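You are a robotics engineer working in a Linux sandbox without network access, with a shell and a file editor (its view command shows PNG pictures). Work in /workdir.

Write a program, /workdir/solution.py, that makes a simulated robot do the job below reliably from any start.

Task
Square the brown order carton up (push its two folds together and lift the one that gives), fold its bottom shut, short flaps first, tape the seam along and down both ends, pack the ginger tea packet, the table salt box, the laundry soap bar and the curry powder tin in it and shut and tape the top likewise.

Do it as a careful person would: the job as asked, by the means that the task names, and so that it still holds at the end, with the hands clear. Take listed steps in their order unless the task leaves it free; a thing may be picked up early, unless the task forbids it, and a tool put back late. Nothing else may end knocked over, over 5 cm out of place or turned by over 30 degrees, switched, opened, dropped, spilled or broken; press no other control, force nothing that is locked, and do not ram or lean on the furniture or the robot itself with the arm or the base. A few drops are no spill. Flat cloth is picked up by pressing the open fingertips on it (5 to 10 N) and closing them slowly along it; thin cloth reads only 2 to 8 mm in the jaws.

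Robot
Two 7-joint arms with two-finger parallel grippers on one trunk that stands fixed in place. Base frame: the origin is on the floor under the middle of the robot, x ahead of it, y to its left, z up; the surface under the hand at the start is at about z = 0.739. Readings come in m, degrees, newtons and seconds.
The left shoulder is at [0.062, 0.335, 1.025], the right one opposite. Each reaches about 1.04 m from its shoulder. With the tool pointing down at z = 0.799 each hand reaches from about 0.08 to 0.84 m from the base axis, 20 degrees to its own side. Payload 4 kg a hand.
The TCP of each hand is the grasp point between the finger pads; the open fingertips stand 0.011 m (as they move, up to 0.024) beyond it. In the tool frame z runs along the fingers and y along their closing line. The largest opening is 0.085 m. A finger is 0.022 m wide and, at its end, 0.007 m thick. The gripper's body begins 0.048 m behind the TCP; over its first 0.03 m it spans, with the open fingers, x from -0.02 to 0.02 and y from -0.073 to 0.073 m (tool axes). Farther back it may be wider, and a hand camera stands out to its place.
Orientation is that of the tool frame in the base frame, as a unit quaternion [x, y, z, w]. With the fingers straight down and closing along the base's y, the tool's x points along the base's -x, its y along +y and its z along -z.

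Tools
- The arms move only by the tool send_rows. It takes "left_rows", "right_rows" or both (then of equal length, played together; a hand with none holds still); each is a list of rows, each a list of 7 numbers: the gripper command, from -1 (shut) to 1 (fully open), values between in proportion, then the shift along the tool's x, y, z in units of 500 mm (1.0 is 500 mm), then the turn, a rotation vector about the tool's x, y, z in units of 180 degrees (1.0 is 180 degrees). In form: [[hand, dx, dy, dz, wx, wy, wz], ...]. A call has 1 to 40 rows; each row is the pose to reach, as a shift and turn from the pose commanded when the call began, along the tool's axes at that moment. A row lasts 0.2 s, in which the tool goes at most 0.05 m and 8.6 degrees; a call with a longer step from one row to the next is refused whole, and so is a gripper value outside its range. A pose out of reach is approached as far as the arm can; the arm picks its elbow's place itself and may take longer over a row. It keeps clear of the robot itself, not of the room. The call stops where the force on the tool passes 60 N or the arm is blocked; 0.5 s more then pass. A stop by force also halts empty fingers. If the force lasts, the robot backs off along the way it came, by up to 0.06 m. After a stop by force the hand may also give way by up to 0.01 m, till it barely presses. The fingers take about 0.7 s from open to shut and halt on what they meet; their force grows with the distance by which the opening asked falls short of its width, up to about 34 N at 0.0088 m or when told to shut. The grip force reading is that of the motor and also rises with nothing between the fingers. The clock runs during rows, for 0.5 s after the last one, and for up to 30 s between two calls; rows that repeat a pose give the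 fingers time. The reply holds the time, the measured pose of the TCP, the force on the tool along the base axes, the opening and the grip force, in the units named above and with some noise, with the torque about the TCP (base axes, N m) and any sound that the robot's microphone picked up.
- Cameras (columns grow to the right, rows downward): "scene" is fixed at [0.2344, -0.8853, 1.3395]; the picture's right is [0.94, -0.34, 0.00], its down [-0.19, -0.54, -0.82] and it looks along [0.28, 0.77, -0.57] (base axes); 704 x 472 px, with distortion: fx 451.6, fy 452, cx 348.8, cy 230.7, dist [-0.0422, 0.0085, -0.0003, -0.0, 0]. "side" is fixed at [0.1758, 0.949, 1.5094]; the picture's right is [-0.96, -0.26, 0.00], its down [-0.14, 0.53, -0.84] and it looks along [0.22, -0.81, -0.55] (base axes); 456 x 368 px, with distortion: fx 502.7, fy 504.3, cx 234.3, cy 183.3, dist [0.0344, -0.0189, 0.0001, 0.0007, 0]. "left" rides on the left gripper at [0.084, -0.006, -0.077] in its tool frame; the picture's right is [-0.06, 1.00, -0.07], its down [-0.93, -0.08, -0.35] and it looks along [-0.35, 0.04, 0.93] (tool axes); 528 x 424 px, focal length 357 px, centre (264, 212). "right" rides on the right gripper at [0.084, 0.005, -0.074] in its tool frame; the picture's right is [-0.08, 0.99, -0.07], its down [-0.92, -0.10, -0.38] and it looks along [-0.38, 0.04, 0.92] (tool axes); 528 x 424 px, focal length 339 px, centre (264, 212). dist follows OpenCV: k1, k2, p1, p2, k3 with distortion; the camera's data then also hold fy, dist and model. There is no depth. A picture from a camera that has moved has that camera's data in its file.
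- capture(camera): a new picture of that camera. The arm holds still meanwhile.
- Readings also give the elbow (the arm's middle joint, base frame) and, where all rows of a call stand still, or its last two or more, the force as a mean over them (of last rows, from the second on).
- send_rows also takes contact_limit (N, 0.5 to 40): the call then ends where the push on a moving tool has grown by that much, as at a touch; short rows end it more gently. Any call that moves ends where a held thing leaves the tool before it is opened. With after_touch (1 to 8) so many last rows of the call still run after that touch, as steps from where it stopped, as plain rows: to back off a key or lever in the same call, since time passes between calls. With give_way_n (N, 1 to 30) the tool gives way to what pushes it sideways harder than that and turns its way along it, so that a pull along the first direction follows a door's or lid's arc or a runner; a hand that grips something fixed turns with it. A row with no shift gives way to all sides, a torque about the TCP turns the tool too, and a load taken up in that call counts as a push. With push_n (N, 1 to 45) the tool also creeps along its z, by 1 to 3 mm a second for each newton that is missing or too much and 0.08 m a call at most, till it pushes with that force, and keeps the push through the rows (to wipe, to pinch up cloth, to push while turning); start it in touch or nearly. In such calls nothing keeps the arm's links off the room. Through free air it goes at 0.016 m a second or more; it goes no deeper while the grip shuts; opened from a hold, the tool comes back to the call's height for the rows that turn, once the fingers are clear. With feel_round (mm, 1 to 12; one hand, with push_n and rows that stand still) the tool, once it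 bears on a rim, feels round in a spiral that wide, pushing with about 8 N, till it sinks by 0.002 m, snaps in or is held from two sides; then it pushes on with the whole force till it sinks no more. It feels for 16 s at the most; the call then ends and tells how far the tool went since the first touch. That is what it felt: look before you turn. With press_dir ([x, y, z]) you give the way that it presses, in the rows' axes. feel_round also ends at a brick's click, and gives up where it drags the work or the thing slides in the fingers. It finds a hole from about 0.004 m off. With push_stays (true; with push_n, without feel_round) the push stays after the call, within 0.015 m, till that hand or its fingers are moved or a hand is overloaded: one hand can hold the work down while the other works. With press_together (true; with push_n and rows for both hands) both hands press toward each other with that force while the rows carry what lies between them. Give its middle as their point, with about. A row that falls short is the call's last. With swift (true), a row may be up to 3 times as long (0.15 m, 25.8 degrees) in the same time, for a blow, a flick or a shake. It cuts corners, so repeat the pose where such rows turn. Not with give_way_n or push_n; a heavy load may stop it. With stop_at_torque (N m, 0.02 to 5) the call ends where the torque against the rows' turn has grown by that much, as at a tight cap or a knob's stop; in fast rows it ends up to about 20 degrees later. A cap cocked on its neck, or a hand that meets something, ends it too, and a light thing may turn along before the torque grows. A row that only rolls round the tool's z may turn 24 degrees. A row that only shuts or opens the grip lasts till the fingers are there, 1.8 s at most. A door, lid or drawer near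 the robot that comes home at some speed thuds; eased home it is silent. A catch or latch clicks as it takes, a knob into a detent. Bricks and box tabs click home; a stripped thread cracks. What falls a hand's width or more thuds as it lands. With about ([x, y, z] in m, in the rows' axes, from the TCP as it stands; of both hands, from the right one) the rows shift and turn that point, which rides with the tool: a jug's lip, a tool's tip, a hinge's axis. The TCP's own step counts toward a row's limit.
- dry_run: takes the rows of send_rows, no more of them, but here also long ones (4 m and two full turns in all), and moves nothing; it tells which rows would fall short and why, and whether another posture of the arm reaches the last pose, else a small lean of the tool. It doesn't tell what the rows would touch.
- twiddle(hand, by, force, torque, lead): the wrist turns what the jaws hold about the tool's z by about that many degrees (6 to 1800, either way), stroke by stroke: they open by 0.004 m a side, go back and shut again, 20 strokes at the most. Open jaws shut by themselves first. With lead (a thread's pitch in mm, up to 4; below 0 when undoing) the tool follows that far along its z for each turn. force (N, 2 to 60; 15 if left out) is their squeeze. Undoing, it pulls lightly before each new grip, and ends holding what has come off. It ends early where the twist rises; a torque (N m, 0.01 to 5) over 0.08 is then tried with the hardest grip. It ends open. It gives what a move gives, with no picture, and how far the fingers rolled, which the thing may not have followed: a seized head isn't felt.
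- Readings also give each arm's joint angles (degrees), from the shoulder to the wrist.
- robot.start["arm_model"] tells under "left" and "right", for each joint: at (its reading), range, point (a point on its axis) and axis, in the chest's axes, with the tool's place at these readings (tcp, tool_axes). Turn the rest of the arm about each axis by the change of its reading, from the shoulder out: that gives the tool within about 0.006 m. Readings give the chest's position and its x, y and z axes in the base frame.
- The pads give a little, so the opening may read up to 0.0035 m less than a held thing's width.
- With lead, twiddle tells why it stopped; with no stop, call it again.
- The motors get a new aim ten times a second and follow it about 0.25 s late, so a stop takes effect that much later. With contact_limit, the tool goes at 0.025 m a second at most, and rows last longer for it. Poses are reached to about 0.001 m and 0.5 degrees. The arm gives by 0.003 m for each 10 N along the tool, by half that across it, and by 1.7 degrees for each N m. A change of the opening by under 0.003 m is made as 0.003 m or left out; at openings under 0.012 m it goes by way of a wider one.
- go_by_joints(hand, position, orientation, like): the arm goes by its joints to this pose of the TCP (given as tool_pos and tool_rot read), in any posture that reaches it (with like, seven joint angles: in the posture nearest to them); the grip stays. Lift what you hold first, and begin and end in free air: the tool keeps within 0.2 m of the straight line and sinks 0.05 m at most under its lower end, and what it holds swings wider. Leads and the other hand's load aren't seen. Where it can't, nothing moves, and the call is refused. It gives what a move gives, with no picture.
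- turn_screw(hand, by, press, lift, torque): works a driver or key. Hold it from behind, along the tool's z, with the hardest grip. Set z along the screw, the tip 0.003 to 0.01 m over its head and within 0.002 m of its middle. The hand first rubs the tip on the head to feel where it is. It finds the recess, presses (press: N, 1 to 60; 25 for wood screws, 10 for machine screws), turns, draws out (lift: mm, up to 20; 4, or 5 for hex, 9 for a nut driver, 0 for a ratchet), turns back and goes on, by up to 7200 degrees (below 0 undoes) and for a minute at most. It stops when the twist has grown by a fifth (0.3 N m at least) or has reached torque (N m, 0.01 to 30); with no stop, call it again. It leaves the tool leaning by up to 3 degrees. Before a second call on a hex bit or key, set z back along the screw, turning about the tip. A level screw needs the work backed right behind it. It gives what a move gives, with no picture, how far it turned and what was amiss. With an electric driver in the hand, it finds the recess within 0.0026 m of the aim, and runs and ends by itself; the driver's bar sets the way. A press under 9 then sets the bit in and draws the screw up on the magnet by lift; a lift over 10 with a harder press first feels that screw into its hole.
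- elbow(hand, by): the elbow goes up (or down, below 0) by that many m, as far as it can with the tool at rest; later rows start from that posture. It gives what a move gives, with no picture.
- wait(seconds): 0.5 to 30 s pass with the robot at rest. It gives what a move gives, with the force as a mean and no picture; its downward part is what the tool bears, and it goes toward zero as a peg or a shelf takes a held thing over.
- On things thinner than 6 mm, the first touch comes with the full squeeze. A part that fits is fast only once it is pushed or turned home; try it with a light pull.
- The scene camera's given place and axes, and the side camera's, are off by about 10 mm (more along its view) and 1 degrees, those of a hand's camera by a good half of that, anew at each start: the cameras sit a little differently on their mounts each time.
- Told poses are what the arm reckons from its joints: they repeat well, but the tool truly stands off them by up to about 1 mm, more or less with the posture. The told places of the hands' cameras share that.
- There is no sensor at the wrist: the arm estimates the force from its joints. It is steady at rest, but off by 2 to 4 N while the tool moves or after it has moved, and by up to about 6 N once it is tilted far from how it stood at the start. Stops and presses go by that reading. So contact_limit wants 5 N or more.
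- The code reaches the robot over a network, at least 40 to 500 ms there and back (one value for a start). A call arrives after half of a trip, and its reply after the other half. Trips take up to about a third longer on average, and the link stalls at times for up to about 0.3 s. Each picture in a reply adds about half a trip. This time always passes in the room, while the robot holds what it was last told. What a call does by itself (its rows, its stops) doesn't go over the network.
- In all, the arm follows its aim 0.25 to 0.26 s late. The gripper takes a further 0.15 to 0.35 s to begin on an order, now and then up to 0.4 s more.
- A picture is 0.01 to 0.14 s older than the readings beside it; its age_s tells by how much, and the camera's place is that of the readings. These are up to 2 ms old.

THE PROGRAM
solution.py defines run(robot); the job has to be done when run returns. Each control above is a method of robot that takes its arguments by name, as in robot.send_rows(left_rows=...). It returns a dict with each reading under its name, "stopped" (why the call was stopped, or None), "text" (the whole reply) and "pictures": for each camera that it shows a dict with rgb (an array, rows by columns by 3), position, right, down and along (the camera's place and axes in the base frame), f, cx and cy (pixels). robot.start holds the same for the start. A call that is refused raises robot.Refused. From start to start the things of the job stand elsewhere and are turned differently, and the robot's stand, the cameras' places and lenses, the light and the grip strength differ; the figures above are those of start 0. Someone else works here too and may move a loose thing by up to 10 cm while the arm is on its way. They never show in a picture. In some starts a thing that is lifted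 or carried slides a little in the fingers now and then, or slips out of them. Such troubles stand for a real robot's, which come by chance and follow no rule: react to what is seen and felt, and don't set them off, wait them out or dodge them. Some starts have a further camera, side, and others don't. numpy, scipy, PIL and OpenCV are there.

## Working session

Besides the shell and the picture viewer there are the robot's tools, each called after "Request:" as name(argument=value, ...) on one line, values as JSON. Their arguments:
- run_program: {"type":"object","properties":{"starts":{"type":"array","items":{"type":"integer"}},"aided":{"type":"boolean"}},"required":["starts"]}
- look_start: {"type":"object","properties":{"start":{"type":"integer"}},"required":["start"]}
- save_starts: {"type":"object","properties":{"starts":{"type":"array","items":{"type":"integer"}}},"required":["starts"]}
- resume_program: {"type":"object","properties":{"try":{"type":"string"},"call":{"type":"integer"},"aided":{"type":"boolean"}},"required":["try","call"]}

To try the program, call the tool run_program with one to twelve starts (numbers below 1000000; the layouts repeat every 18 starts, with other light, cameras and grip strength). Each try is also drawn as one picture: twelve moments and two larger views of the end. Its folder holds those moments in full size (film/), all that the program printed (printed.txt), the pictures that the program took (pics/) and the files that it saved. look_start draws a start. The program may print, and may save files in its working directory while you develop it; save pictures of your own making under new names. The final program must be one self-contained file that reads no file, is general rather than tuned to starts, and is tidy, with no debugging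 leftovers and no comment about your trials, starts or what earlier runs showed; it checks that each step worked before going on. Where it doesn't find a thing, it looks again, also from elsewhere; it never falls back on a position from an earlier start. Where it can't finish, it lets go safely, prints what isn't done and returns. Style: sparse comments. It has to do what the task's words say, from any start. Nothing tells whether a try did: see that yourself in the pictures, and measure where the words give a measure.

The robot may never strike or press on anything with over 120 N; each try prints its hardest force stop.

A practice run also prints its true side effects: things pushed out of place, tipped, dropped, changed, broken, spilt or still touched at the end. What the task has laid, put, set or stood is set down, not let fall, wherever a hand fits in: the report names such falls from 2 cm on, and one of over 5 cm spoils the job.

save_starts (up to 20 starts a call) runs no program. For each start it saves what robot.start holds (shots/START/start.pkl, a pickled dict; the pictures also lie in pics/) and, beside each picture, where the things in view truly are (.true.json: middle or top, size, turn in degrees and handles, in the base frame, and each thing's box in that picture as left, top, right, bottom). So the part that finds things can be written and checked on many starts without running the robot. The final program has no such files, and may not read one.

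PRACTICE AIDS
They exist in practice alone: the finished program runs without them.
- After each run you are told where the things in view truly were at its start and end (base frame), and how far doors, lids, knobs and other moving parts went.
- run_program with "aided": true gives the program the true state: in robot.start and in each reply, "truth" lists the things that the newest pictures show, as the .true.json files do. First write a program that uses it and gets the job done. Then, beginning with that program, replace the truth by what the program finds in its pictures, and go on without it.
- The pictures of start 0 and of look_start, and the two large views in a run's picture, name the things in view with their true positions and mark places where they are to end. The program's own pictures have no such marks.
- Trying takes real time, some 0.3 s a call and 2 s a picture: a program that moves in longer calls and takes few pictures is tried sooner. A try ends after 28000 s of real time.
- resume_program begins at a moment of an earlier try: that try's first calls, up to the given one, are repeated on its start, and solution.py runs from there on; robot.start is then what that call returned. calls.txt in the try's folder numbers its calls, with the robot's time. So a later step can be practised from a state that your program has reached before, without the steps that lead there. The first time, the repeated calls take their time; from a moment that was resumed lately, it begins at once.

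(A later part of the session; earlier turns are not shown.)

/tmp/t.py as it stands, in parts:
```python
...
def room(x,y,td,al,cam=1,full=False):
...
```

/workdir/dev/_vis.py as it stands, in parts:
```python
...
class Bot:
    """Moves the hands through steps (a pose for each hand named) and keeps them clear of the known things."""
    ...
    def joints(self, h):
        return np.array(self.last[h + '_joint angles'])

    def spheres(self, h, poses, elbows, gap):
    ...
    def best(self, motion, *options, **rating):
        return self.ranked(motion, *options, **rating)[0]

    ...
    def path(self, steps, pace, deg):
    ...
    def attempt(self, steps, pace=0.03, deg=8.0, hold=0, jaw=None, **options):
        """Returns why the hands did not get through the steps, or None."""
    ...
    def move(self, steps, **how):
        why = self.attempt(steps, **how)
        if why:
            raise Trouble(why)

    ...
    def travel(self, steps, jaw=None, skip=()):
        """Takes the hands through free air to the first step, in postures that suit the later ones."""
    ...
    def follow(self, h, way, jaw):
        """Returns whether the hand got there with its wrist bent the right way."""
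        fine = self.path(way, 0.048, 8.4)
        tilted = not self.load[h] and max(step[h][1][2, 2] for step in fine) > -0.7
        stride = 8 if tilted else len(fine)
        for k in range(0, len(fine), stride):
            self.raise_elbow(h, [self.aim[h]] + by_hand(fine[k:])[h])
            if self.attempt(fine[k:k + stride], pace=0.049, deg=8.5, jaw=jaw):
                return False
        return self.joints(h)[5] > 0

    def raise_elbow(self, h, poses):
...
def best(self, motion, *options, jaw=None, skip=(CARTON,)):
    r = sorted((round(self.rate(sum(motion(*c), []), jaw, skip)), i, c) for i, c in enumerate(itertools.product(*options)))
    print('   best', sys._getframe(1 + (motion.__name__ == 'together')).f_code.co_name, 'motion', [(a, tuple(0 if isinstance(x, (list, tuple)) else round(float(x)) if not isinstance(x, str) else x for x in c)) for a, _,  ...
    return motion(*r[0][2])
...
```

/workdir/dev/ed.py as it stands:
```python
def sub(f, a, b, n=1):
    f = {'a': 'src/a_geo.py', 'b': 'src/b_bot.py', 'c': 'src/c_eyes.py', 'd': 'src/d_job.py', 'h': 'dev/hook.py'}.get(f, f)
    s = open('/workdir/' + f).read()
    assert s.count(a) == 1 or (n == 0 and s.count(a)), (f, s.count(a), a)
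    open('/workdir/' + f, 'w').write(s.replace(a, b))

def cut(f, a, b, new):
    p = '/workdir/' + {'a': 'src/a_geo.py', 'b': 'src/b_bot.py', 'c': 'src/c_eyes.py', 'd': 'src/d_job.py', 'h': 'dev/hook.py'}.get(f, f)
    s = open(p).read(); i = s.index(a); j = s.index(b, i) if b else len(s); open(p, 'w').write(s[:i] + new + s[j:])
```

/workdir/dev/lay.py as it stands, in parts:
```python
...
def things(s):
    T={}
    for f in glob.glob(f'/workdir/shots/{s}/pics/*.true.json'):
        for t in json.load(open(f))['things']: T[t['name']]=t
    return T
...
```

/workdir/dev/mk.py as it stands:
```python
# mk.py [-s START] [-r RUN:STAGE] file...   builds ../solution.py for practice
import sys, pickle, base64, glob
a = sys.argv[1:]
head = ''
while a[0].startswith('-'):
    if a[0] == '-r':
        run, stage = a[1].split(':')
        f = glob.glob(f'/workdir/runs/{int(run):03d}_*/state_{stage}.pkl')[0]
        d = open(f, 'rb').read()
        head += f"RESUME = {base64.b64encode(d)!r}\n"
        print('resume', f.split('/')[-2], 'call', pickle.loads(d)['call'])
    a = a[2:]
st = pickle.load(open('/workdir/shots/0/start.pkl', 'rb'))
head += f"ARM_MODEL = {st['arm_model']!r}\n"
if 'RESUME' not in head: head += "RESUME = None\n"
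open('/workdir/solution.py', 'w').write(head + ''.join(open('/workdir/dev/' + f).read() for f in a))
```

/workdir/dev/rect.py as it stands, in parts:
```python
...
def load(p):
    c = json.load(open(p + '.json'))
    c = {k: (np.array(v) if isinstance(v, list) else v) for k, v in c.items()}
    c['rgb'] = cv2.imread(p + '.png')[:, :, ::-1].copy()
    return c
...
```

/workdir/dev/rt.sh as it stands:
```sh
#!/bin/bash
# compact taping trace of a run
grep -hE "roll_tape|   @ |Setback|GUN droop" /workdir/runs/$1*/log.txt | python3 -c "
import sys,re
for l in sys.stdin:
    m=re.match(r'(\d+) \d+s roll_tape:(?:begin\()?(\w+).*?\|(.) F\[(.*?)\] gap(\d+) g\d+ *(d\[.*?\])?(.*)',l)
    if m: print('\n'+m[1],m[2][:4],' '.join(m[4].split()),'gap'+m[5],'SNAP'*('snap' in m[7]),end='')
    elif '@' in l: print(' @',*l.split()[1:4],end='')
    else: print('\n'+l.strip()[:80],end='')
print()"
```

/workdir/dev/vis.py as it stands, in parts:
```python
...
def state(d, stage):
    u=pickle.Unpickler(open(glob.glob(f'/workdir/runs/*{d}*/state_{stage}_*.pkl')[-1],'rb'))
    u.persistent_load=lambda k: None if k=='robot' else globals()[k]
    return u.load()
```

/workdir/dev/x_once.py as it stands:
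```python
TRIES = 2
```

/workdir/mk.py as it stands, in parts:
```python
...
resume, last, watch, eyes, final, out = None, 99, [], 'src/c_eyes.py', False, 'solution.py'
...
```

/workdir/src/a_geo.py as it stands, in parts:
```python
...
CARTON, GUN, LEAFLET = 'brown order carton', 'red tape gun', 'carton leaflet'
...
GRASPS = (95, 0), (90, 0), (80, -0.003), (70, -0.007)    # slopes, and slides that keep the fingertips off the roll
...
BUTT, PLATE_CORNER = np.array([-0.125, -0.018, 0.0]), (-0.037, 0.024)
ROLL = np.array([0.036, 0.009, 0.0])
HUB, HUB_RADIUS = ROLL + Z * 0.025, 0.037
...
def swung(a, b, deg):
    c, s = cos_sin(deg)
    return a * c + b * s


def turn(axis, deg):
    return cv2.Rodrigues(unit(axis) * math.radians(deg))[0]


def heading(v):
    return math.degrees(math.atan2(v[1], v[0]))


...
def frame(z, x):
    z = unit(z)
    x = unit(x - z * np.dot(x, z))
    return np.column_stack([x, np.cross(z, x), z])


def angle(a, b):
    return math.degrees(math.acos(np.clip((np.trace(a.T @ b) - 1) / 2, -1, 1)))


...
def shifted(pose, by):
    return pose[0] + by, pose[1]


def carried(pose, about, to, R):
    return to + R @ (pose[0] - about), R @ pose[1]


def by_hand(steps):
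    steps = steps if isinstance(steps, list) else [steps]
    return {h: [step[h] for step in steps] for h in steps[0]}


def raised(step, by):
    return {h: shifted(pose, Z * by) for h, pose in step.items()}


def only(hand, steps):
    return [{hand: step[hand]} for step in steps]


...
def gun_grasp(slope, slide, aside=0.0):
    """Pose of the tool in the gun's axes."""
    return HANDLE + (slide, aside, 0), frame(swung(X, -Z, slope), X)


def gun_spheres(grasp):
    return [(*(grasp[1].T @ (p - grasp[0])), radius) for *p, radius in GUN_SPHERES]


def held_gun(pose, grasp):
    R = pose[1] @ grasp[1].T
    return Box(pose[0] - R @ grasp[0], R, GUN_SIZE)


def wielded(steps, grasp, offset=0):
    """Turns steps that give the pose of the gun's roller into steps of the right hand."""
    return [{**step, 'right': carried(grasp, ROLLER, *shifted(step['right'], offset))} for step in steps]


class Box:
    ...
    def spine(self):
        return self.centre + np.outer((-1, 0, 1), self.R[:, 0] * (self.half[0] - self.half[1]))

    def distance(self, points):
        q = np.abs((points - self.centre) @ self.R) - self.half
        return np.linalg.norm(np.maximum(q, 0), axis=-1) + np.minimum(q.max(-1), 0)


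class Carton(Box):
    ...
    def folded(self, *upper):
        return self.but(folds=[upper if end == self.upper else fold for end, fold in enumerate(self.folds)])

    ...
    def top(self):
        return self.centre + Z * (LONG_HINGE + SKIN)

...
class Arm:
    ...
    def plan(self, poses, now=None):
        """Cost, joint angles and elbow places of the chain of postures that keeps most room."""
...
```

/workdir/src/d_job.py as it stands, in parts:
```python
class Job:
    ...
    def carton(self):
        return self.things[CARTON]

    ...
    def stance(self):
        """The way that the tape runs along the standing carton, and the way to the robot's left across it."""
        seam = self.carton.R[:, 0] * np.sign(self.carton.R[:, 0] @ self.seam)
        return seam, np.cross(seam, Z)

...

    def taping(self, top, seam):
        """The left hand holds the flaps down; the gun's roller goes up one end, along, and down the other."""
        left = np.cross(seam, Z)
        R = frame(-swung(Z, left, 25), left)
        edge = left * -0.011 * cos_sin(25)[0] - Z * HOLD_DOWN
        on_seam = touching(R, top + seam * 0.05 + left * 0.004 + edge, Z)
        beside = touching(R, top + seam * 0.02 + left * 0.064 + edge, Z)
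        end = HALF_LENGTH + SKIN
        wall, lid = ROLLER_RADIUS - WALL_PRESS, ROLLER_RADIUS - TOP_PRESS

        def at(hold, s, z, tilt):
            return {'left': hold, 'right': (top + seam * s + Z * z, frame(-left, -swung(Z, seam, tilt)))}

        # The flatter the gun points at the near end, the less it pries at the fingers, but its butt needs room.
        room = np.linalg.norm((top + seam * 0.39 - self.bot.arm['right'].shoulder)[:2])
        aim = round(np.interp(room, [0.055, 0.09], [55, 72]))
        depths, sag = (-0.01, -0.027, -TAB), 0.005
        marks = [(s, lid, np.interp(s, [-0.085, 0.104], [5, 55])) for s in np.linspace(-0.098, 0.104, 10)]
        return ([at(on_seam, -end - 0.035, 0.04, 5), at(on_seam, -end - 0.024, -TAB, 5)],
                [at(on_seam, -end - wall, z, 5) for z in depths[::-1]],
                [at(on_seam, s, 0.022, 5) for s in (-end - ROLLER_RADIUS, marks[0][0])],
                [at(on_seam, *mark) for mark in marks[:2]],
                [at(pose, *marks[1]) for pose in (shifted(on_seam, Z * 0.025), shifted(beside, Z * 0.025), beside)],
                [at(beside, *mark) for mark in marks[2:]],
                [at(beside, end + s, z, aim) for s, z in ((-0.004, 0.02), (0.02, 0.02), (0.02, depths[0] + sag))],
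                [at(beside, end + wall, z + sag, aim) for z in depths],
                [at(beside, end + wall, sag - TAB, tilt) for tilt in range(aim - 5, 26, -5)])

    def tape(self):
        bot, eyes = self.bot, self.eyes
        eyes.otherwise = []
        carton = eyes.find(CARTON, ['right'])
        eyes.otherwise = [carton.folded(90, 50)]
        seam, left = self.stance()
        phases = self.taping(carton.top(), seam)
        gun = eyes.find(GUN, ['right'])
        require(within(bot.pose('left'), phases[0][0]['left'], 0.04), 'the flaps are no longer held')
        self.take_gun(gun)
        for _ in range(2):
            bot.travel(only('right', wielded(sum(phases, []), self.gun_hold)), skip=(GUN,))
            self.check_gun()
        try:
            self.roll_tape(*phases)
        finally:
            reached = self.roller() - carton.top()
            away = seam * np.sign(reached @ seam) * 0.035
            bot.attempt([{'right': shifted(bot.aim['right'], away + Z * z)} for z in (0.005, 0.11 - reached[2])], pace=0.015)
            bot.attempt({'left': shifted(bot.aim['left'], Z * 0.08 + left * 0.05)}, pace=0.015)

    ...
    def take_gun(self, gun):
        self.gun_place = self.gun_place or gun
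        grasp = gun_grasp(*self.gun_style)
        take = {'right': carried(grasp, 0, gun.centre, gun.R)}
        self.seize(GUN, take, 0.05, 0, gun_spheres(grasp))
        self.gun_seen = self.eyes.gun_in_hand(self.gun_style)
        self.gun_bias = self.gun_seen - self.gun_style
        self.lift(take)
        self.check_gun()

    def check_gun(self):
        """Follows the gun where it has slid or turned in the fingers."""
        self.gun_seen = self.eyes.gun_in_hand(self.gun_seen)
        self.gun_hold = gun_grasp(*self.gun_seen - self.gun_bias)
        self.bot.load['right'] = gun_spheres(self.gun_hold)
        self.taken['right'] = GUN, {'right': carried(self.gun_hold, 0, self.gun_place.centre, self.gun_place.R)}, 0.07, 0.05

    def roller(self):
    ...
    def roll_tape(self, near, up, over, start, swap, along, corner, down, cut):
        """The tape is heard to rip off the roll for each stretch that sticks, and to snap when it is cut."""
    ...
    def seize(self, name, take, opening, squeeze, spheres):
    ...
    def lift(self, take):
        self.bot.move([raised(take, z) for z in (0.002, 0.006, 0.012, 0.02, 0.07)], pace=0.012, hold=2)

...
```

Request:
run_program(starts=[3012,213], aided=true)

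```text
start 3012: the program ran to its end; ended at 1028 s after 405 calls; force stops 0; side effects: order tape gun is still touched; picture: runs/078_start3012/film.png
truly, at the start (base frame, m): brown order carton middle [0.42, -0.046, 0.745], turned -95.0 degrees; ginger tea packet middle [0.264, 0.173, 0.761], turned 92.0 degrees; brown order carton inside top [0.375, -0.042, 0.822], turned -95.0 degrees; table salt box middle [0.597, 0.105, 0.763], turned -129.0 degrees; laundry soap bar middle [0.379, 0.14, 0.76], turned -148.0 degrees; curry powder tin middle [0.613, 0.211, 0.764], turned 2.0 degrees; brown order carton back top flap middle [0.495, -0.203, 0.754], turned to 0.0 degrees (shut 90.0, open 0.0); brown order carton back wall middle [0.407, -0.196, 0.754], turned to 178.0 degrees (shut 90.0, open 0.0); brown order carton front top flap middle [0.508, -0.054, 0.745], turned to 0.0 degrees (shut 90.0, open 0.0); brown order carton back bottom flap middle [0.318, -0.188, 0.754], turned to 0.0 degrees (shut 90.0, open 0.0); brown order carton left top flap middle [0.507, -0.024, 0.751], turned to 0.0 degrees (shut 90.0, open 0.0); brown order carton left wall middle [0.422, -0.016, 0.751], turned to 2.0 degrees (shut 90.0, open 0.0); brown order carton front bottom flap middle [0.331, -0.039, 0.745], turned to 0.0 degrees (shut 90.0, open 0.0); brown order carton left bottom flap middle [0.338, -0.009, 0.751], turned to 0.0 degrees (shut 90.0, open 0.0); carton leaflet middle [0.779, -0.025, 0.876], turned -87.0 degrees; red tape gun middle [0.477, -0.49, 0.772], turned -15.0 degrees
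truly, at the end (base frame, m): brown order carton middle [0.484, -0.057, 0.87], turned -164.0 degrees; ginger tea packet middle [0.264, 0.173, 0.761], turned 92.0 degrees; brown order carton inside top [0.506, -0.131, 0.914], turned -164.0 degrees; table salt box middle [0.491, 0.27, 0.763], turned -135.0 degrees; laundry soap bar middle [0.351, 0.301, 0.76], turned -135.0 degrees; curry powder tin middle [0.613, 0.211, 0.764], turned 2.0 degrees; red tape gun middle [0.481, -0.492, 1.067], turned -15.0 degrees; brown order carton front bottom flap middle [0.495, -0.094, 0.92], turned to 90.3 degrees (shut 90.0, open 0.0); brown order carton right bottom flap middle [0.438, -0.151, 0.916], turned to 90.0 degrees (shut 90.0, open 0.0); brown order carton left bottom flap middle [0.569, -0.112, 0.916], turned to 90.0 degrees (shut 90.0, open 0.0); brown order carton back bottom flap middle [0.512, -0.169, 0.92], turned to 90.0 degrees (shut 90.0, open 0.0); brown order carton right wall middle [0.401, -0.161, 0.87], turned to 88.1 degrees (shut 90.0, open 0.0); brown order carton left wall middle [0.606, -0.102, 0.87], turned to 88.1 degrees (shut 90.0, open 0.0); brown order carton back wall middle [0.522, -0.206, 0.87], turned to 91.9 degrees (shut 90.0, open 0.0); brown order carton front top flap middle [0.485, -0.058, 0.781], turned to 1.3 degrees (shut 90.0, open 0.0); brown order carton right top flap middle [0.4, -0.161, 0.785], turned to -0.0 degrees (shut 90.0, open 0.0)
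truly, parts that move: brown order carton back top flap turns from 90 (shut) to 0 (open) degrees: 0 at the start, 0 to 5.6 on the way, 5.4 at the end; brown order carton back wall turns from 90 (shut) to 0 (open) degrees: 178 at the start, 47.2 to 178 on the way, 91.9 at the end; brown order carton front top flap turns from 90 (shut) to 0 (open) degrees: 0 at the start, -2.9 to 1.7 on the way, 1.3 at the end; brown order carton back bottom flap turns from 90 (shut) to 0 (open) degrees: 0 at the start, 0 to 90.3 on the way, 90 at the end; brown order carton left top flap turns from 90 (shut) to 0 (open) degrees: 0 at the start, 0 to 0 on the way, -0 at the end; brown order carton left wall turns from 90 (shut) to 0 (open) degrees: 2 at the start, 2 to 132.8 on the way, 88.1 at the end; brown order carton front bottom flap turns from 90 (shut) to 0 (open) degrees: 0 at the start, 0 to 90.5 on the way, 90.3 at the end; brown order carton left bottom flap turns from 90 (shut) to 0 (open) degrees: 0 at the start, 0 to 94.2 on the way, 90 at the end
reached 6 shut and tape the bottom setbacks 8

start 213: the program ran to its end; ended at 1393 s after 567 calls; force stops 0; side effects: none; picture: runs/078_start213/film.png
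truly, at the start (base frame, m): ginger tea packet middle [0.374, 0.031, 0.757], turned -156.0 degrees; brown order carton inside top [0.298, -0.185, 0.817], turned -86.0 degrees; table salt box middle [0.616, 0.056, 0.759], turned -158.0 degrees; laundry soap bar middle [0.609, -0.103, 0.756], turned 138.0 degrees; curry powder tin middle [0.531, 0.152, 0.76], turned 163.0 degrees; brown order carton back top flap middle [0.441, -0.326, 0.75], turned to 0.0 degrees (shut 90.0, open 0.0); brown order carton right top flap middle [0.439, -0.356, 0.743], turned to -0.0 degrees (shut 90.0, open 0.0); brown order carton back wall middle [0.353, -0.332, 0.75], turned to 178.0 degrees (shut 90.0, open 0.0); brown order carton right wall middle [0.355, -0.362, 0.743], turned to 2.0 degrees (shut 90.0, open 0.0); carton leaflet middle [0.774, -0.296, 0.872], turned -107.0 degrees; brown order carton front top flap middle [0.431, -0.176, 0.741], turned to 0.0 degrees (shut 90.0, open 0.0); brown order carton right bottom flap middle [0.27, -0.368, 0.743], turned to -0.0 degrees (shut 90.0, open 0.0); brown order carton back bottom flap middle [0.264, -0.338, 0.75], turned to 0.0 degrees (shut 90.0, open 0.0); brown order carton left top flap middle [0.425, -0.146, 0.747], turned to 0.0 degrees (shut 90.0, open 0.0); red tape gun middle [0.401, -0.662, 0.768], turned -14.0 degrees; brown order carton left wall middle [0.34, -0.152, 0.747], turned to 2.0 degrees (shut 90.0, open 0.0)
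truly, at the end (base frame, m): brown order carton middle [0.475, -0.066, 0.791], turned 18.0 degrees; ginger tea packet middle [0.464, -0.152, 0.764], turned 108.0 degrees; brown order carton inside top [0.498, -0.139, 0.747], turned 18.0 degrees; table salt box middle [0.464, -0.154, 0.802], turned 108.0 degrees; laundry soap bar middle [0.537, -0.13, 0.763], turned 109.0 degrees; curry powder tin middle [0.537, -0.129, 0.801], turned -169.0 degrees; brown order carton front top flap middle [0.487, -0.102, 0.842], turned to 90.3 degrees (shut 90.0, open 0.0); brown order carton back top flap middle [0.51, -0.176, 0.842], turned to 90.3 degrees (shut 90.0, open 0.0); brown order carton left top flap middle [0.433, -0.16, 0.838], turned to 90.0 degrees (shut 90.0, open 0.0); brown order carton right top flap middle [0.564, -0.118, 0.838], turned to 90.0 degrees (shut 90.0, open 0.0); brown order carton back wall middle [0.522, -0.212, 0.791], turned to 90.1 degrees (shut 90.0, open 0.0); brown order carton left wall middle [0.397, -0.171, 0.791], turned to 89.9 degrees (shut 90.0, open 0.0); brown order carton right wall middle [0.6, -0.107, 0.791], turned to 89.9 degrees (shut 90.0, open 0.0); brown order carton front bottom flap middle [0.487, -0.102, 0.741], turned to 90.0 degrees (shut 90.0, open 0.0); brown order carton left bottom flap middle [0.433, -0.16, 0.744], turned to 89.7 degrees (shut 90.0, open 0.0); brown order carton back bottom flap middle [0.51, -0.176, 0.741], turned to 90.0 degrees (shut 90.0, open 0.0)
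truly, parts that move: brown order carton back top flap turns from 90 (shut) to 0 (open) degrees: 0 at the start, -79.3 to 90.3 on the way, 90.3 at the end; brown order carton right top flap turns from 90 (shut) to 0 (open) degrees: -0 at the start, -1.5 to 95.3 on the way, 90 at the end; brown order carton back wall turns from 90 (shut) to 0 (open) degrees: 178 at the start, 47.3 to 178 on the way, 90.1 at the end; brown order carton right wall turns from 90 (shut) to 0 (open) degrees: 2 at the start, 2 to 132.7 on the way, 89.9 at the end; brown order carton front top flap turns from 90 (shut) to 0 (open) degrees: 0 at the start, -79.6 to 90.7 on the way, 90.3 at the end; brown order carton right bottom flap turns from 90 (shut) to 0 (open) degrees: -0 at the start, -0.6 to 94.2 on the way, 89.7 at the end; brown order carton back bottom flap turns from 90 (shut) to 0 (open) degrees: 0 at the start, 0 to 90.3 on the way, 90 at the end; brown order carton left top flap turns from 90 (shut) to 0 (open) degrees: 0 at the start, -1.2 to 97.3 on the way, 90 at the end
reached 14 end setbacks 0
```

```bash
cd /workdir && for s in 3012 213; do dev/rt.sh 078_start$s | grep -E "corn|go |Setback"; grep -E "!! way|fell short" runs/078_start$s/log.txt | cut -c1-110 | head -8; done
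```

```text
217 corn -2 0 -1 gap22 
Setback: the right hand fell short
290 corn 0 0 2 gap22 
Setback: the right hand fell short
386 corn 1 -1 3 gap22 
Setback: the right hand fell short
Setback: the right hand cannot get there: it found no way there; nothing moved
Setback: the right hand cannot get there: it found no way there; nothing moved
Setback: the right hand cannot get there: it found no way there; nothing moved
Setback: the right hand cannot get there: it found no way there; nothing moved
Setback: the right hand cannot get there: it found no way there; nothing moved
   !! way tape 1919 r16-order-1@23/27
Setback: the right hand fell short
   !! way put 30161 rS3148q4=145@0/37,r16-order-13@0/37
   !! way tape 3824 r17-order-3@25/30
Setback: the right hand fell short
   !! way put 119779 rS2979q4=145@0/39,r16-order-26@0/39
   !! way tape 3153 r17-order-3@25/30
Setback: the right hand fell short
271 corn 3 -1 -3 gap22 
272 corn -3 -4 -5 gap22  @ -3 3 R
273 corn -5 -4 -3 gap22  @ 0 4 R
274 corn -6 -3 -3 gap22  @ 3 5 R
275 go -6 -4 -4 gap22 
276 go -4 -2 -4 gap22 
277 go -3 -3 -5 gap22 
278 go -3 -3 -5 gap22 
279 go -2 -2 -6 gap22 
280 go -4 -2 -6 gap22 SNAP
537 corn 2 0 -5 gap22 
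538 corn -4 -1 -4 gap22  @ -3 3 R
539 corn -8 -4 -2 gap22  @ 0 4 R
540 corn -8 -3 -3 gap23  @ 2 5 R
541 go -7 -3 -5 gap23 
542 go -5 -4 -5 gap23 
543 go -1 -2 -4 gap23 
544 go -2 -2 -6 gap23 
545 go -3 -1 -4 gap23 
546 go -3 -3 -5 gap23 SNAP
   !! way fold_long_flaps 435 lS186q4=110@5/31
   !! way tape 5260 rS4564q6=114@38/43
```

```bash
cd /workdir; grep -E "^(21[6-9]|22[0-4]|38[6-9]|39[0-9]|40[0-5]) |GUN droop" runs/078_start3012/log.txt | sed -E 's/(:[a-z_.]{0,12})[^|]*\|/\1 |/' | cut -c1-150; grep -n "def fold_short" -B1 src/d_job.py | head -2
```

```text
   GUN droop 21.0 slide -11 bias [-1.   1.4] true: nose -1.8 centre [-2. -1.  0.]
   GUN droop 25.6 slide -13 bias [-1.   1.4] true: nose -2.4 centre [-2.  0.  0.]
   GUN droop 26.2 slide -13 bias [-1.   1.4] true: nose -1.0 centre [-2.  0.  1.]
216 567s roll_tape:lay |r F[1 0 7] gap23 g22 d[-1 -1  3]  rip
217 573s roll_tape:begin |r F[-2  0 -1] gap22 g22 d[17  1 26]  rip
218 574s tape:bot.attempt |r F[ 0 -1  0] gap22 g22 d[ 29   6 -89]  
219 577s tape:bot.attempt |l F[-2  0  1] gap0 g18  
220 579s put:travel |r F[ 0 -1  1] gap22 g22 q[-101   60  -71  145  -26   51   23]  
221 587s put:travel |r F[ 0  2 -3] gap22 g21 q[-50  25 -29 132  56   9 -44]  snap
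222 588s put:travel |r F[ 0  2 -3] gap22 g22 q[-48  25 -26 132  58   8 -45]  
223 591s put:bot.attempt |r F[2 3 5] gap22 g21  
224 594s let_go:bot.grip |r F[0 3 3] gap50 g0  
   GUN droop 22.6 slide -8 bias [ 0.4 -1.2] true: nose -0.0 centre [ 1. -1.  1.]
   GUN droop 28.0 slide -11 bias [ 0.4 -1.2] true: nose -0.8 centre [ 1. -0.  2.]
   GUN droop 28.2 slide -12 bias [ 0.4 -1.2] true: nose -0.4 centre [-1. -0.  2.]
   GUN droop 22.6 slide -9 bias [ 0.2 -1. ] true: nose -0.8 centre [ 1. -1.  1.]
   GUN droop 29.4 slide -12 bias [ 0.2 -1. ] true: nose -1.2 centre [-0.  0.  1.]
   GUN droop 29.0 slide -12 bias [ 0.2 -1. ] true: nose -1.1 centre [ 0. -1.  2.]
   GUN droop 29.2 slide -12 bias [ 0.2 -1. ] true: nose -1.0 centre [-0.  0.  2.]
   GUN droop 29.2 slide -13 bias [ 0.2 -1. ] true: nose -1.2 centre [ 0. -0.  2.]
   GUN droop 29.8 slide -13 bias [ 0.2 -1. ] true: nose -0.6 centre [-0. -0.  2.]
   GUN droop 29.4 slide -13 bias [ 0.2 -1. ] true: nose -1.4 centre [0. 0. 1.]
   GUN droop 29.6 slide -13 bias [ 0.2 -1. ] true: nose -1.2 centre [-0.  1.  2.]
   GUN droop 29.8 slide -13 bias [ 0.2 -1. ] true: nose -1.0 centre [1. 1. 2.]
386 986s roll_tape:begin |r F[ 1 -1  3] gap22 g22 d[37  9 36]  
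387 987s tape:bot.attempt |r F[-1  0  1] gap22 g21 d[ 30   7 -96]  
388 990s tape:bot.attempt |l F[-3  1  1] gap0 g18  
389 991s put:travel |r F[0 0 0] gap22 g22 q[-94  40 -59 145 -42  61  35]  
390 998s put:travel |r F[ 0  3 -2] gap22 g22 q[-37  23 -11 136  34  -3 -21]  snap
391 1001s put:travel |r F[ 0  2 -3] gap22 g22 q[-94  -5 -59 109 -16  51  28]  
392 1005s put:travel |r F[ 2  3 -3] gap22 g22 q[-39  23 -13 136  12  -2   1]  
393 1007s put:travel |r F[ 0  2 -4] gap22 g22 q[-70  -3 -38 109 -12  50  22]  
394 1011s put:travel |r F[-1  3 -2] gap22 g22 q[-40  23 -14 136  -4  -2  17]  
395 1014s put:travel |r F[ 2  3 -3] gap22 g22 q[-51  -4 -20 110 -10  49  20]  
396 1017s put:travel |r F[ 1  3 -4] gap22 g21 q[-43  24 -18 136 -28  -3  42]  
397 1020s put:travel |r F[ 2  2 -3] gap22 g22 q[-27  -4   2 110  -8  49  18]  
398 1024s put:travel |r F[ 0  2 -4] gap22 g22 q[-45  24 -21 136 -44  -4  58]  
399 1027s put:travel |r F[ 1  3 -4] gap22 g22 q[-16  -4  12 111  -6  49  16]  
400 shot fbf:90 rbf:90 lbf:90 bbf:90 rw:88 [0.484, -0.057, 0.87] y-164.0 t90
330-
331:    def fold_short_flaps(self):
```

```bash
cd /workdir && cat > /tmp/e3.py <<'EOF'
exec(open('/workdir/dev/ed.py').read())
cut('d', '''        # The flatter the gun points at the near end''', '''        depths, sag = ''', '')
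sub('d', '''    def taping(self, top, seam):''', '''    def taping(self, top, seam, last_tilt=55):''')
sub('d', '''end + s, z, aim) for s, z''', '''end + s, z, last_tilt) for s, z''')
sub('d', '''z + sag, aim) for z in depths],''', '''z + sag, last_tilt) for z in depths],''')
sub('d', '''for tilt in range(aim - 5, 26, -5)])''', '''for tilt in range(last_tilt - 8, 26, -5)])

    def last_tilt(self, top, seam):
        """The more squarely the gun points at the near end, the less it pries at a weak grip, but that takes room."""
        def fits(tilt):
            poses = by_hand(wielded(sum(self.taping(top, seam, tilt)[-3:], []), self.gun_hold))['right']
            butts = np.array([gun.centre + gun.R @ BUTT for gun in (held_gun(pose, self.gun_hold) for pose in poses)])
            return arm.plan(poses)[0] < 260 and np.linalg.norm((butts - arm.shoulder)[:, :2], axis=1).min() > 0.11

        arm = self.bot.arm['right']
        return next(filter(fits, (75, 70, 65, 60) if self.bot.last['right_grip_force'] < 28 else ()), 55)''')
sub('d', '''        for _ in range(2):
            bot.travel(only('right', wielded(sum(phases, []), self.gun_hold)), skip=(GUN,))
''', '''        for _ in range(2):
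            if angle(self.gun_hold[1], gun_grasp(*self.gun_style)[1]) > 9:
                self.straighten_gun(-left)
            bot.travel(only('right', wielded(sum(phases, []), self.gun_hold)), skip=(GUN,))
''')
sub('d', '''            self.roll_tape(*phases)''', '''            self.roll_tape(*self.taping(carton.top(), seam, self.last_tilt(carton.top(), seam)))''')
sub('d', '''            away = seam * np.sign(reached @ seam) * 0.035
            bot.attempt([{'right': shifted(bot.aim['right'], away + Z * z)} for z in (0.005, 0.11 - reached[2])], pace=0.015)
''', '''            for away in (seam * np.sign(reached @ seam) * 0.035 + Z * 0.005, Z * (0.105 - reached[2])):
                bot.attempt({'right': shifted(bot.aim['right'], away)}, pace=0.015)
''')
sub('d', '''        self.seize(GUN, take, 0.05, 0, gun_spheres(grasp))
''', '''        self.seize(GUN, take, 0.05, 0, gun_spheres(grasp))
        self.taken['right'] = GUN, {'right': carried(grasp, 0, self.gun_place.centre, self.gun_place.R)}, 0.09, 0.05
''')
sub('d', '''        self.taken['right'] = GUN, {'right': carried(self.gun_hold, 0, self.gun_place.centre, self.gun_place.R)}, 0.07, 0.05
''', '''
    def straighten_gun(self, way):
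        """A gun that has drooped is stood on its nose, too steep to droop again, and turned back in the fingers."""
        bot = self.bot
        foot, R = np.r_[self.gun_place.centre[:2], bot.table], frame(swung(Z, way, 45), way)
        drooped, straight = ({'right': carried(grasp, NOSE, foot, R)} for grasp in (self.gun_hold, gun_grasp(*self.gun_style)))
        bot.travel([raised(drooped, 0.05), drooped, straight], skip=(GUN,))
        bot.move([raised(drooped, 0.012), straight], pace=0.008, deg=4, hold=2)
        self.gun_seen = self.gun_style + self.gun_bias
        self.lift(straight)
        self.check_gun()
''')
sub('a', '''ROLL = np.array([0.036, 0.009, 0.0])''', '''ROLL, NOSE = np.array([0.036, 0.009, 0.0]), np.array([0.152, -0.05, -0.027])''')
sub('b', '''        """Returns whether the hand got there with its wrist bent the right way."""''', '''        """Returns whether the hand got there and, if it is empty, with its wrist bent the right way."""''')
sub('b', '''        return self.joints(h)[5] > 0
''', '''        return self.joints(h)[5] > 0 or bool(self.load[h])
''')
EOF
python3 /tmp/e3.py
cat > /tmp/t3.py <<'EOF'
exec(open('/workdir/dev/vis.py').read())
seen=set()
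for d in sorted(glob.glob('/workdir/runs/0[567]*'))[::-1]:
    d=os.path.basename(d); n=int(d.split('start')[1])%18
    if n in seen: continue
    try: job=state(d,6)[2]; job.eyes.top.distance
    except Exception: continue
    seen.add(n); bot=job.bot; gun=job.things[GUN]
    style=(job.slope,dict(GRASPS)[job.slope]) if hasattr(job,'slope') else job.gun_style
    job.things[CARTON]=job.carton.folded(90,90); seam,left=job.stance(); out=[]
    bot.aim['left']=job.taping(job.carton.top(),seam)[0][0]['left']
    for g in (gun_grasp(style[0]-28,style[1]-.012),gun_grasp(*style)):
        bot.load['right']=gun_spheres(g)
        pose=carried(g,NOSE,np.r_[gun.centre[:2],bot.table],frame(swung(Z,-left,45),-left))
        st,q,el=bot.arm['right'].plan([pose]); pts,r=bot.spheres('right',[pose],el,0.022)
        out.append(f"S{st:4.0f} q4 {q[0,3]:3.0f} q6 {q[0,5]:3.0f} "+' '.join(f"{(job.things[k].distance(pts)-r).min()*1000:4.0f}" for k in (CARTON,LEAFLET)))
    print(f'{n:2d}',gun.centre[:2],f'{heading(gun.R[:,0]):4.0f}',style[0],' |'.join(out))
EOF
python3 /tmp/t3.py
```

```text
 6 [ 0.476 -0.489]  -15 95 S   1 q4  96 q6  66   45  212 |S   1 q4  83 q6  88   45  212
15 [ 0.401 -0.663]  -14 80 S   1 q4 105 q6  56  211  184 |S   1 q4  82 q6  87  211  184
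 1 [ 0.364 -0.591]   34 80 S   1 q4 118 q6  51  142  230 |S   1 q4  99 q6  78  142  230
 7 [ 0.741 -0.585]   24 80 S 277 q4  20 q6  98  170  115 |S22684 q4   9 q6 117  175  115
 5 [ 0.42  -0.592]   15 70 S   1 q4 120 q6  42  164  204 |S   1 q4  98 q6  72  164  204
 4 [ 0.506 -0.733]  -28 90 S   1 q4  67 q6  81  285  149 |S3166 q4  28 q6 117  285  149
 0 [ 0.467 -0.605]   53 95 S   1 q4  88 q6  72  155  182 |S   7 q4  68 q6  97  155  182
14 [ 0.605 -0.582]   47 90 S   1 q4  63 q6  79  169  188 |S 126 q4  36 q6 106  169  188
13 [ 0.704 -0.37 ]  -23 95 S   1 q4  40 q6  92  141  127 |S5262 q4   9 q6 118  141  127
12 [ 0.623 -0.464]  -26 90 S   1 q4  68 q6  75  128   94 |S   5 q4  48 q6  97  128   94
 3 [ 0.65  -0.615]   16 90 S   1 q4  46 q6  89  214  182 |S9078 q4   9 q6 122  211  182
17 [ 0.644 -0.381]  -13 95 S   1 q4  62 q6  81  115  180 |S  41 q4  42 q6 100  115  180
16 [ 0.46 -0.65]   13 90 S   1 q4  88 q6  69  198  179 |S   5 q4  65 q6  97  198  179
11 [ 0.446 -0.613]    9 90 S   1 q4  94 q6  68  162  204 |S   1 q4  74 q6  95  162  204
10 [ 0.478 -0.632]  -40 90 S   1 q4  87 q6  69  183  231 |S   3 q4  64 q6  96  183  231
 9 [ 0.448 -0.649]  -39 80 S   1 q4  99 q6  58  187   99 |S   1 q4  75 q6  89  187   99
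 8 [ 0.486 -0.667]  -14 90 S   1 q4  80 q6  74  218  200 |S  66 q4  55 q6 102  218  200
 2 [ 0.64  -0.431]   76 95 S   1 q4  61 q6  83  141  142 |S 112 q4  38 q6 105  141  142
```

```bash
cd /workdir && cat > /tmp/e4.py <<'EOF'
exec(open('/workdir/dev/ed.py').read())
cut('d', '''        bot = self.bot
        foot, R = np.r_[self.gun_place.centre[:2]''', '''        bot.move([raised(drooped, 0.012), straight]''', '''        bot = self.bot

        def motion(spot, veer):
            stood = np.r_[spot[:2], bot.table], turn(Z, veer) @ frame(swung(Z, way, 45), way)
            return [[{'right': carried(grasp, NOSE, *stood)} for grasp in (self.gun_hold, gun_grasp(*self.gun_style))]]

        (drooped, straight), = bot.best(motion, self.gun_place.spine(), (0, -30, -60), skip=(GUN,))
        bot.travel([raised(drooped, 0.05), drooped, straight], skip=(GUN,))
''')
EOF
python3 /tmp/e4.py; cat > /tmp/t3.py <<'EOF'
exec(open('/workdir/dev/vis.py').read())
seen=set()
class Stop(Exception): pass
def tr(self,*a,**k): raise Stop
Bot.travel=tr
for d in sorted(glob.glob('/workdir/runs/0[567]*'))[::-1]:
    d=os.path.basename(d); n=int(d.split('start')[1])%18
    if n in seen or n not in (6,7,4,13,3,2,14): continue
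    try: job=state(d,6)[2]; job.eyes.top.distance
    except Exception: continue
    seen.add(n); bot=job.bot; job.gun_place=job.things[GUN]
    job.gun_style=style=(job.slope,dict(GRASPS)[job.slope]) if hasattr(job,'slope') else job.gun_style
    job.things[CARTON]=job.carton.folded(90,90); seam,left=job.stance()
    job.gun_hold=gun_grasp(style[0]-28,style[1]-.012); bot.load['right']=gun_spheres(job.gun_hold); print(n,end='')
    try: job.straighten_gun(-left)
    except Stop: pass
EOF
python3 /tmp/t3.py; ./mk.py -r 78_3012:6 -l 7 dev/x_once.py
```

```text
6resume /workdir/runs/078_start3012/state_6_163.pklTraceback (most recent call last):
  File "/tmp/t3.py", line 15, in <module>
    try: job.straighten_gun(-left)
         ~~~~~~~~~~~~~~~~~~^^^^^^^
  File "/workdir/dev/_vis.py", line 1444, in straighten_gun
    (drooped, straight), = bot.best(motion, self.gun_place.spine(), (0, -30, -60), skip=(GUN,))
                           ~~~~~~~~^^^^^^^^^^^^^^^^^^^^^^^^^^^^^^^^^^^^^^^^^^^^^^^^^^^^^^^^^^^^
  File "/workdir/dev/_vis.py", line 1778, in best
    print('   best', sys._getframe(1 + (motion.__name__ == 'together')).f_code.co_name, 'motion', [(a, tuple(0 if isinstance(x, (list, tuple)) else round(float(x)) if not isinstance(x, str) else x for x in c)) for a, _, c in r[:1]], why(self, sum(motion(*r[0][2]), []), jaw, skip))
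                                                                                                       ~~~~~^^^^^^^^^^^^^^^^^^^^^^^^^^^^^^^^^^^^^^^^^^^^^^^^^^^^^^^^^^^^^^^^^^^^^^^^^^^^^^^^^^^^^^^^^^^^^^^^^^^^
  File "/workdir/dev/_vis.py", line 1778, in <genexpr>
    print('   best', sys._getframe(1 + (motion.__name__ == 'together')).f_code.co_name, 'motion', [(a, tuple(0 if isinstance(x, (list, tuple)) else round(float(x)) if not isinstance(x, str) else x for x in c)) for a, _, c in r[:1]], why(self, sum(motion(*r[0][2]), []), jaw, skip))
                                                                                                                                                          ~~~~~^^^
TypeError: only length-1 arrays can be converted to Python scalars
```

```bash
cd /workdir && sed -i 's/isinstance(x, (list, tuple))/isinstance(x, (list, tuple, np.ndarray))/' dev/hook.py && python3 /tmp/t3.py 2>&1 | cut -c1-120 | tail -8; ./mk.py -r 78_3012:6 -l 7 dev/x_once.py
```

```text
6   best straighten_gun motion [(98727, (0, 0))] 
7   best straighten_gun motion [(105082, (0, -30))] rS1019q6=102@1/2
4   best straighten_gun motion [(98728, (0, -30))] 
14   best straighten_gun motion [(98728, (0, -30))] 
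13   best straighten_gun motion [(98728, (0, 0))] 
3   best straighten_gun motion [(98728, (0, -30))] 
2   best straighten_gun motion [(98728, (0, -30))] 
resume /workdir/runs/078_start3012/state_6_163.pkl
```

Request:
resume_program(try="078_start3012", call=163, aided=true)

```text
start 3012: the program ran to its end; ended at 677 s after 101 calls; force stops 0; side effects: none; picture: runs/079_start3012/film.png
truly, at the start (base frame, m): brown order carton middle [0.42, -0.046, 0.745], turned -95.0 degrees; ginger tea packet middle [0.264, 0.173, 0.761], turned 92.0 degrees; brown order carton inside top [0.375, -0.042, 0.822], turned -95.0 degrees; table salt box middle [0.597, 0.105, 0.763], turned -129.0 degrees; laundry soap bar middle [0.379, 0.14, 0.76], turned -148.0 degrees; curry powder tin middle [0.613, 0.211, 0.764], turned 2.0 degrees; brown order carton back top flap middle [0.495, -0.203, 0.754], turned to 0.0 degrees (shut 90.0, open 0.0); brown order carton back wall middle [0.407, -0.196, 0.754], turned to 178.0 degrees (shut 90.0, open 0.0); brown order carton front top flap middle [0.508, -0.054, 0.745], turned to 0.0 degrees (shut 90.0, open 0.0); brown order carton back bottom flap middle [0.318, -0.188, 0.754], turned to 0.0 degrees (shut 90.0, open 0.0); brown order carton left top flap middle [0.507, -0.024, 0.751], turned to 0.0 degrees (shut 90.0, open 0.0); brown order carton left wall middle [0.422, -0.016, 0.751], turned to 2.0 degrees (shut 90.0, open 0.0); brown order carton front bottom flap middle [0.331, -0.039, 0.745], turned to 0.0 degrees (shut 90.0, open 0.0); brown order carton left bottom flap middle [0.338, -0.009, 0.751], turned to 0.0 degrees (shut 90.0, open 0.0); carton leaflet middle [0.779, -0.025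, 0.876], turned -87.0 degrees; red tape gun middle [0.477, -0.49, 0.772], turned -15.0 degrees
truly, at the end (base frame, m): brown order carton middle [0.484, -0.064, 0.87], turned -165.0 degrees; ginger tea packet middle [0.264, 0.173, 0.761], turned 92.0 degrees; brown order carton inside top [0.504, -0.138, 0.914], turned -165.0 degrees; table salt box middle [0.491, 0.27, 0.763], turned -135.0 degrees; laundry soap bar middle [0.351, 0.301, 0.76], turned -135.0 degrees; curry powder tin middle [0.613, 0.211, 0.764], turned 2.0 degrees; brown order carton front bottom flap middle [0.494, -0.1, 0.92], turned to 90.3 degrees (shut 90.0, open 0.0); brown order carton back bottom flap middle [0.508, -0.177, 0.92], turned to 90.3 degrees (shut 90.0, open 0.0); brown order carton right bottom flap middle [0.435, -0.157, 0.916], turned to 90.0 degrees (shut 90.0, open 0.0); brown order carton left bottom flap middle [0.567, -0.12, 0.916], turned to 90.0 degrees (shut 90.0, open 0.0); brown order carton back wall middle [0.518, -0.214, 0.87], turned to 92.2 degrees (shut 90.0, open 0.0); brown order carton right wall middle [0.398, -0.166, 0.87], turned to 87.8 degrees (shut 90.0, open 0.0); brown order carton left wall middle [0.604, -0.112, 0.87], turned to 87.8 degrees (shut 90.0, open 0.0); brown order carton front top flap middle [0.485, -0.065, 0.781], turned to 1.6 degrees (shut 90.0, open 0.0); brown order carton back top flap middle [0.518, -0.213, 0.781], turned to 0.6 degrees (shut 90.0, open 0.0); brown order carton right top flap middle [0.398, -0.165, 0.785], turned to -0.0 degrees (shut 90.0, open 0.0)
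truly, parts that move: brown order carton back top flap turns from 90 (shut) to 0 (open) degrees: 0 at the start, 0 to 6.1 on the way, 0.6 at the end; brown order carton back wall turns from 90 (shut) to 0 (open) degrees: 178 at the start, 47.2 to 178 on the way, 92.2 at the end; brown order carton front top flap turns from 90 (shut) to 0 (open) degrees: 0 at the start, -3.5 to 1.6 on the way, 1.6 at the end; brown order carton back bottom flap turns from 90 (shut) to 0 (open) degrees: 0 at the start, 0 to 90.3 on the way, 90.3 at the end; brown order carton left top flap turns from 90 (shut) to 0 (open) degrees: 0 at the start, 0 to 0 on the way, -0 at the end; brown order carton left wall turns from 90 (shut) to 0 (open) degrees: 2 at the start, 2 to 132.8 on the way, 87.8 at the end; brown order carton front bottom flap turns from 90 (shut) to 0 (open) degrees: 0 at the start, 0 to 90.5 on the way, 90.3 at the end; brown order carton left bottom flap turns from 90 (shut) to 0 (open) degrees: 0 at the start, 0 to 94.4 on the way, 90 at the end
reached 8 end setbacks 0
```

```bash
cd /workdir && dev/rt.sh 079 | grep -vE " (lay|over|bot) "; grep -E "straighten|put:|!! way|let_go|red tape" runs/079*/log.txt | sed -E 's/(:[a-z_.]{0,12})[^|]*\|/\1 |/' | cut -c1-130 | head -24
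```

```text
GUN droop 21.8 slide -9 bias [ 0.2 -2.8] true: nose -0.9 centre [ 3. -1.  1.]
GUN droop 32.4 slide -17 bias [ 0.2 -2.8] true: nose -5.2 centre [ 1. -1.  0.]
GUN droop 34.8 slide -17 bias [ 0.2 -2.8] true: nose -2.0 centre [ 0. -1.  3.]
GUN droop 32.4 slide -18 bias [ 0.2 -2.8] true: nose -5.9 centre [ 0. -1.  0.]
GUN droop 35.0 slide -18 bias [ 0.2 -2.8] true: nose -3.4 centre [ 1. -0.  2.]
216 near -1 0 -2 gap22 
217 near 3 0 -2 gap22  @ -7 4 -
218 near 5 0 -1 gap22  @ -4 5 R
219 near 5 -1 -4 gap22  @ -3 5 R
220 near 4 0 -2 gap22  @ -1 6 R
233 corn -2 0 0 gap22 
234 corn -2 -1 0 gap22  @ -3 3 -
235 corn -2 -1 1 gap22  @ 0 3 -
236 corn -3 -1 1 gap23  @ 3 4 R
237 corn -4 -2 -1 gap23  @ 5 5 -
238 corn -5 -2 0 gap23  @ 7 6 R
239 corn -5 -2 1 gap23  @ 8 4 R
240 go -5 -2 0 gap24 SNAP
   find 186 s77 s45 f100 f21 red tape g at [ 0.476 -0.489  0.771] y-15 moved [-0. -0.] 0
   confirm 188 red tape g f80/1
   best straighten_gun motion [(42439, (0, 0))] 
194 513s straighten_gun:travel |r F[ 1  1 -3] gap22 g22 q[ -7  22  21 108 -30  75 -34]  
195 517s straighten_gun:bot.move |r F[ 0 -1  3] gap22 g22  
   !! way tape 8099 rS7503q6=114@22/27
   best straighten_gun motion [(178289, (0, 0))] 
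   !! way straighten_gun 6819 rS6365q6=115@15/27
203 534s straighten_gun:travel |r F[ 0 -1  0] gap22 g22 q[  -5   61  -15    2  -56  114 -103]  
204 535s straighten_gun:travel |r F[ 0 -1 -2] gap22 g22 q[  -5   61  -15    1  -56  115 -104]  
205 540s straighten_gun:travel |r F[ 3  1 -3] gap22 g21 q[-12   7   2  96 -14  84 -60]  
206 542s straighten_gun:travel |r F[ 1 -2 -2] gap22 g22 q[-12  14   2 111 -15  63 -54]  
207 546s straighten_gun:bot.move |r F[ 1 -1  2] gap22 g21 d[ 0 -2  1]  
   !! way tape 8072 rS7471q6=114@22/27
   !! way put 1109 rS262q1=-164@0/22
244 631s put:travel |r F[-1 -1 -1] gap22 g22 q[-149   18 -115  124  -47   95  -10]  
245 637s put:travel |r F[ 1  2 -2] gap22 g22 q[-58  43 -56 102  39  62 -28]  
246 639s put:travel |r F[ 1  2 -3] gap22 g22 q[-39  33 -23 102  16  54  -6]  
247 640s put:travel |r F[ 1  2 -1] gap22 g21 q[-39  33 -23 103  16  52  -6]  
248 645s put:bot.attempt |r F[1 2 1] gap22 g22 d[ 0 -1  5] q[-36  42 -18 106  20  40  -9] stopped in row 10 (right hand): the forc
249 647s let_go:bot.grip |r F[1 2 1] gap50 g0  
250 649s let_go:bot.move |r F[ 1  0 -2] gap50 g0 d[-2  1  0]  
   find 259 s76 s44 f99 f23 red tape g err [-1.3  0.6 -0.7] dy-0.2 moved [ 7. -3.] 0
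```

```bash
cd /workdir; cat > /tmp/t4.py <<'EOF'
exec(open('/workdir/dev/vis.py').read())
seen=set()
for d in sorted(glob.glob('/workdir/runs/0[567]*'))[::-1]:
    d=os.path.basename(d); n=int(d.split('start')[1])%18
    try: job=state(d,6)[2]; job.eyes.top.distance
    except Exception: continue
    key=(*job.station[:2].round(2),round(heading(job.seam))%360)
    if key in seen: continue
    seen.add(key); bot=job.bot; out=[]
    for slope in (75,60):
      for t in (55,50):
        r=[]
        for hgt in (0.105,0.18):
            poses=by_hand(wielded(sum(job.taping(np.r_[job.station[:2],bot.table+hgt],job.seam,t),[]),gun_grasp(slope,(slope-90)*0.00042)))['right']
            _,q,el=bot.arm['right'].plan(poses); r.append(f'{q[:,3].max():.0f}')
        out.append(f's{slope}t{t} '+'/'.join(r))
    print(f'{n:2d}',np.array(key),' | '.join(out))
EOF
python3 /tmp/t4.py
```

```text
 6 [  0.5   -0.14 195.  ] s75t55 139/138 | s75t50 138/136 | s60t55 150/146 | s60t50 147/143
15 [  0.5   -0.14 200.  ] s75t55 133/131 | s75t50 131/129 | s60t55 142/140 | s60t50 140/137
 1 [  0.44  -0.14 205.  ] s75t55 134/133 | s75t50 133/131 | s60t55 142/140 | s60t50 141/137
 5 [  0.44  -0.11 210.  ] s75t55 131/130 | s75t50 130/129 | s60t55 140/138 | s60t50 138/136
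 0 [  0.49  -0.14 195.  ] s75t55 141/139 | s75t50 139/137 | s60t55 151/148 | s60t50 149/144
13 [  0.47  -0.01 205.  ] s75t55 142/141 | s75t50 140/138 | s60t55 154/149 | s60t50 150/145
12 [  0.5   -0.07 200.  ] s75t55 140/139 | s75t50 138/136 | s60t55 151/148 | s60t50 149/144
 5 [  0.44  -0.12 210.  ] s75t55 130/129 | s75t50 129/127 | s60t55 138/136 | s60t50 137/134
 7 [  0.51  -0.14 195.  ] s75t55 138/137 | s75t50 136/134 | s60t55 148/145 | s60t50 146/142
17 [  0.47  -0.02 205.  ] s75t55 142/140 | s75t50 140/137 | s60t55 153/149 | s60t50 150/145
13 [  0.49   0.   200.  ] s75t55 147/144 | s75t50 144/141 | s60t55 159/154 | s60t50 155/149
12 [  0.49  -0.07 200.  ] s75t55 141/140 | s75t50 140/138 | s60t55 153/149 | s60t50 150/146
 2 [  0.47  -0.04 205.  ] s75t55 140/138 | s75t50 138/136 | s60t55 151/147 | s60t50 148/143
 1 [  0.45  -0.16 200.  ] s75t55 136/135 | s75t50 135/133 | s60t55 144/142 | s60t50 143/140
```

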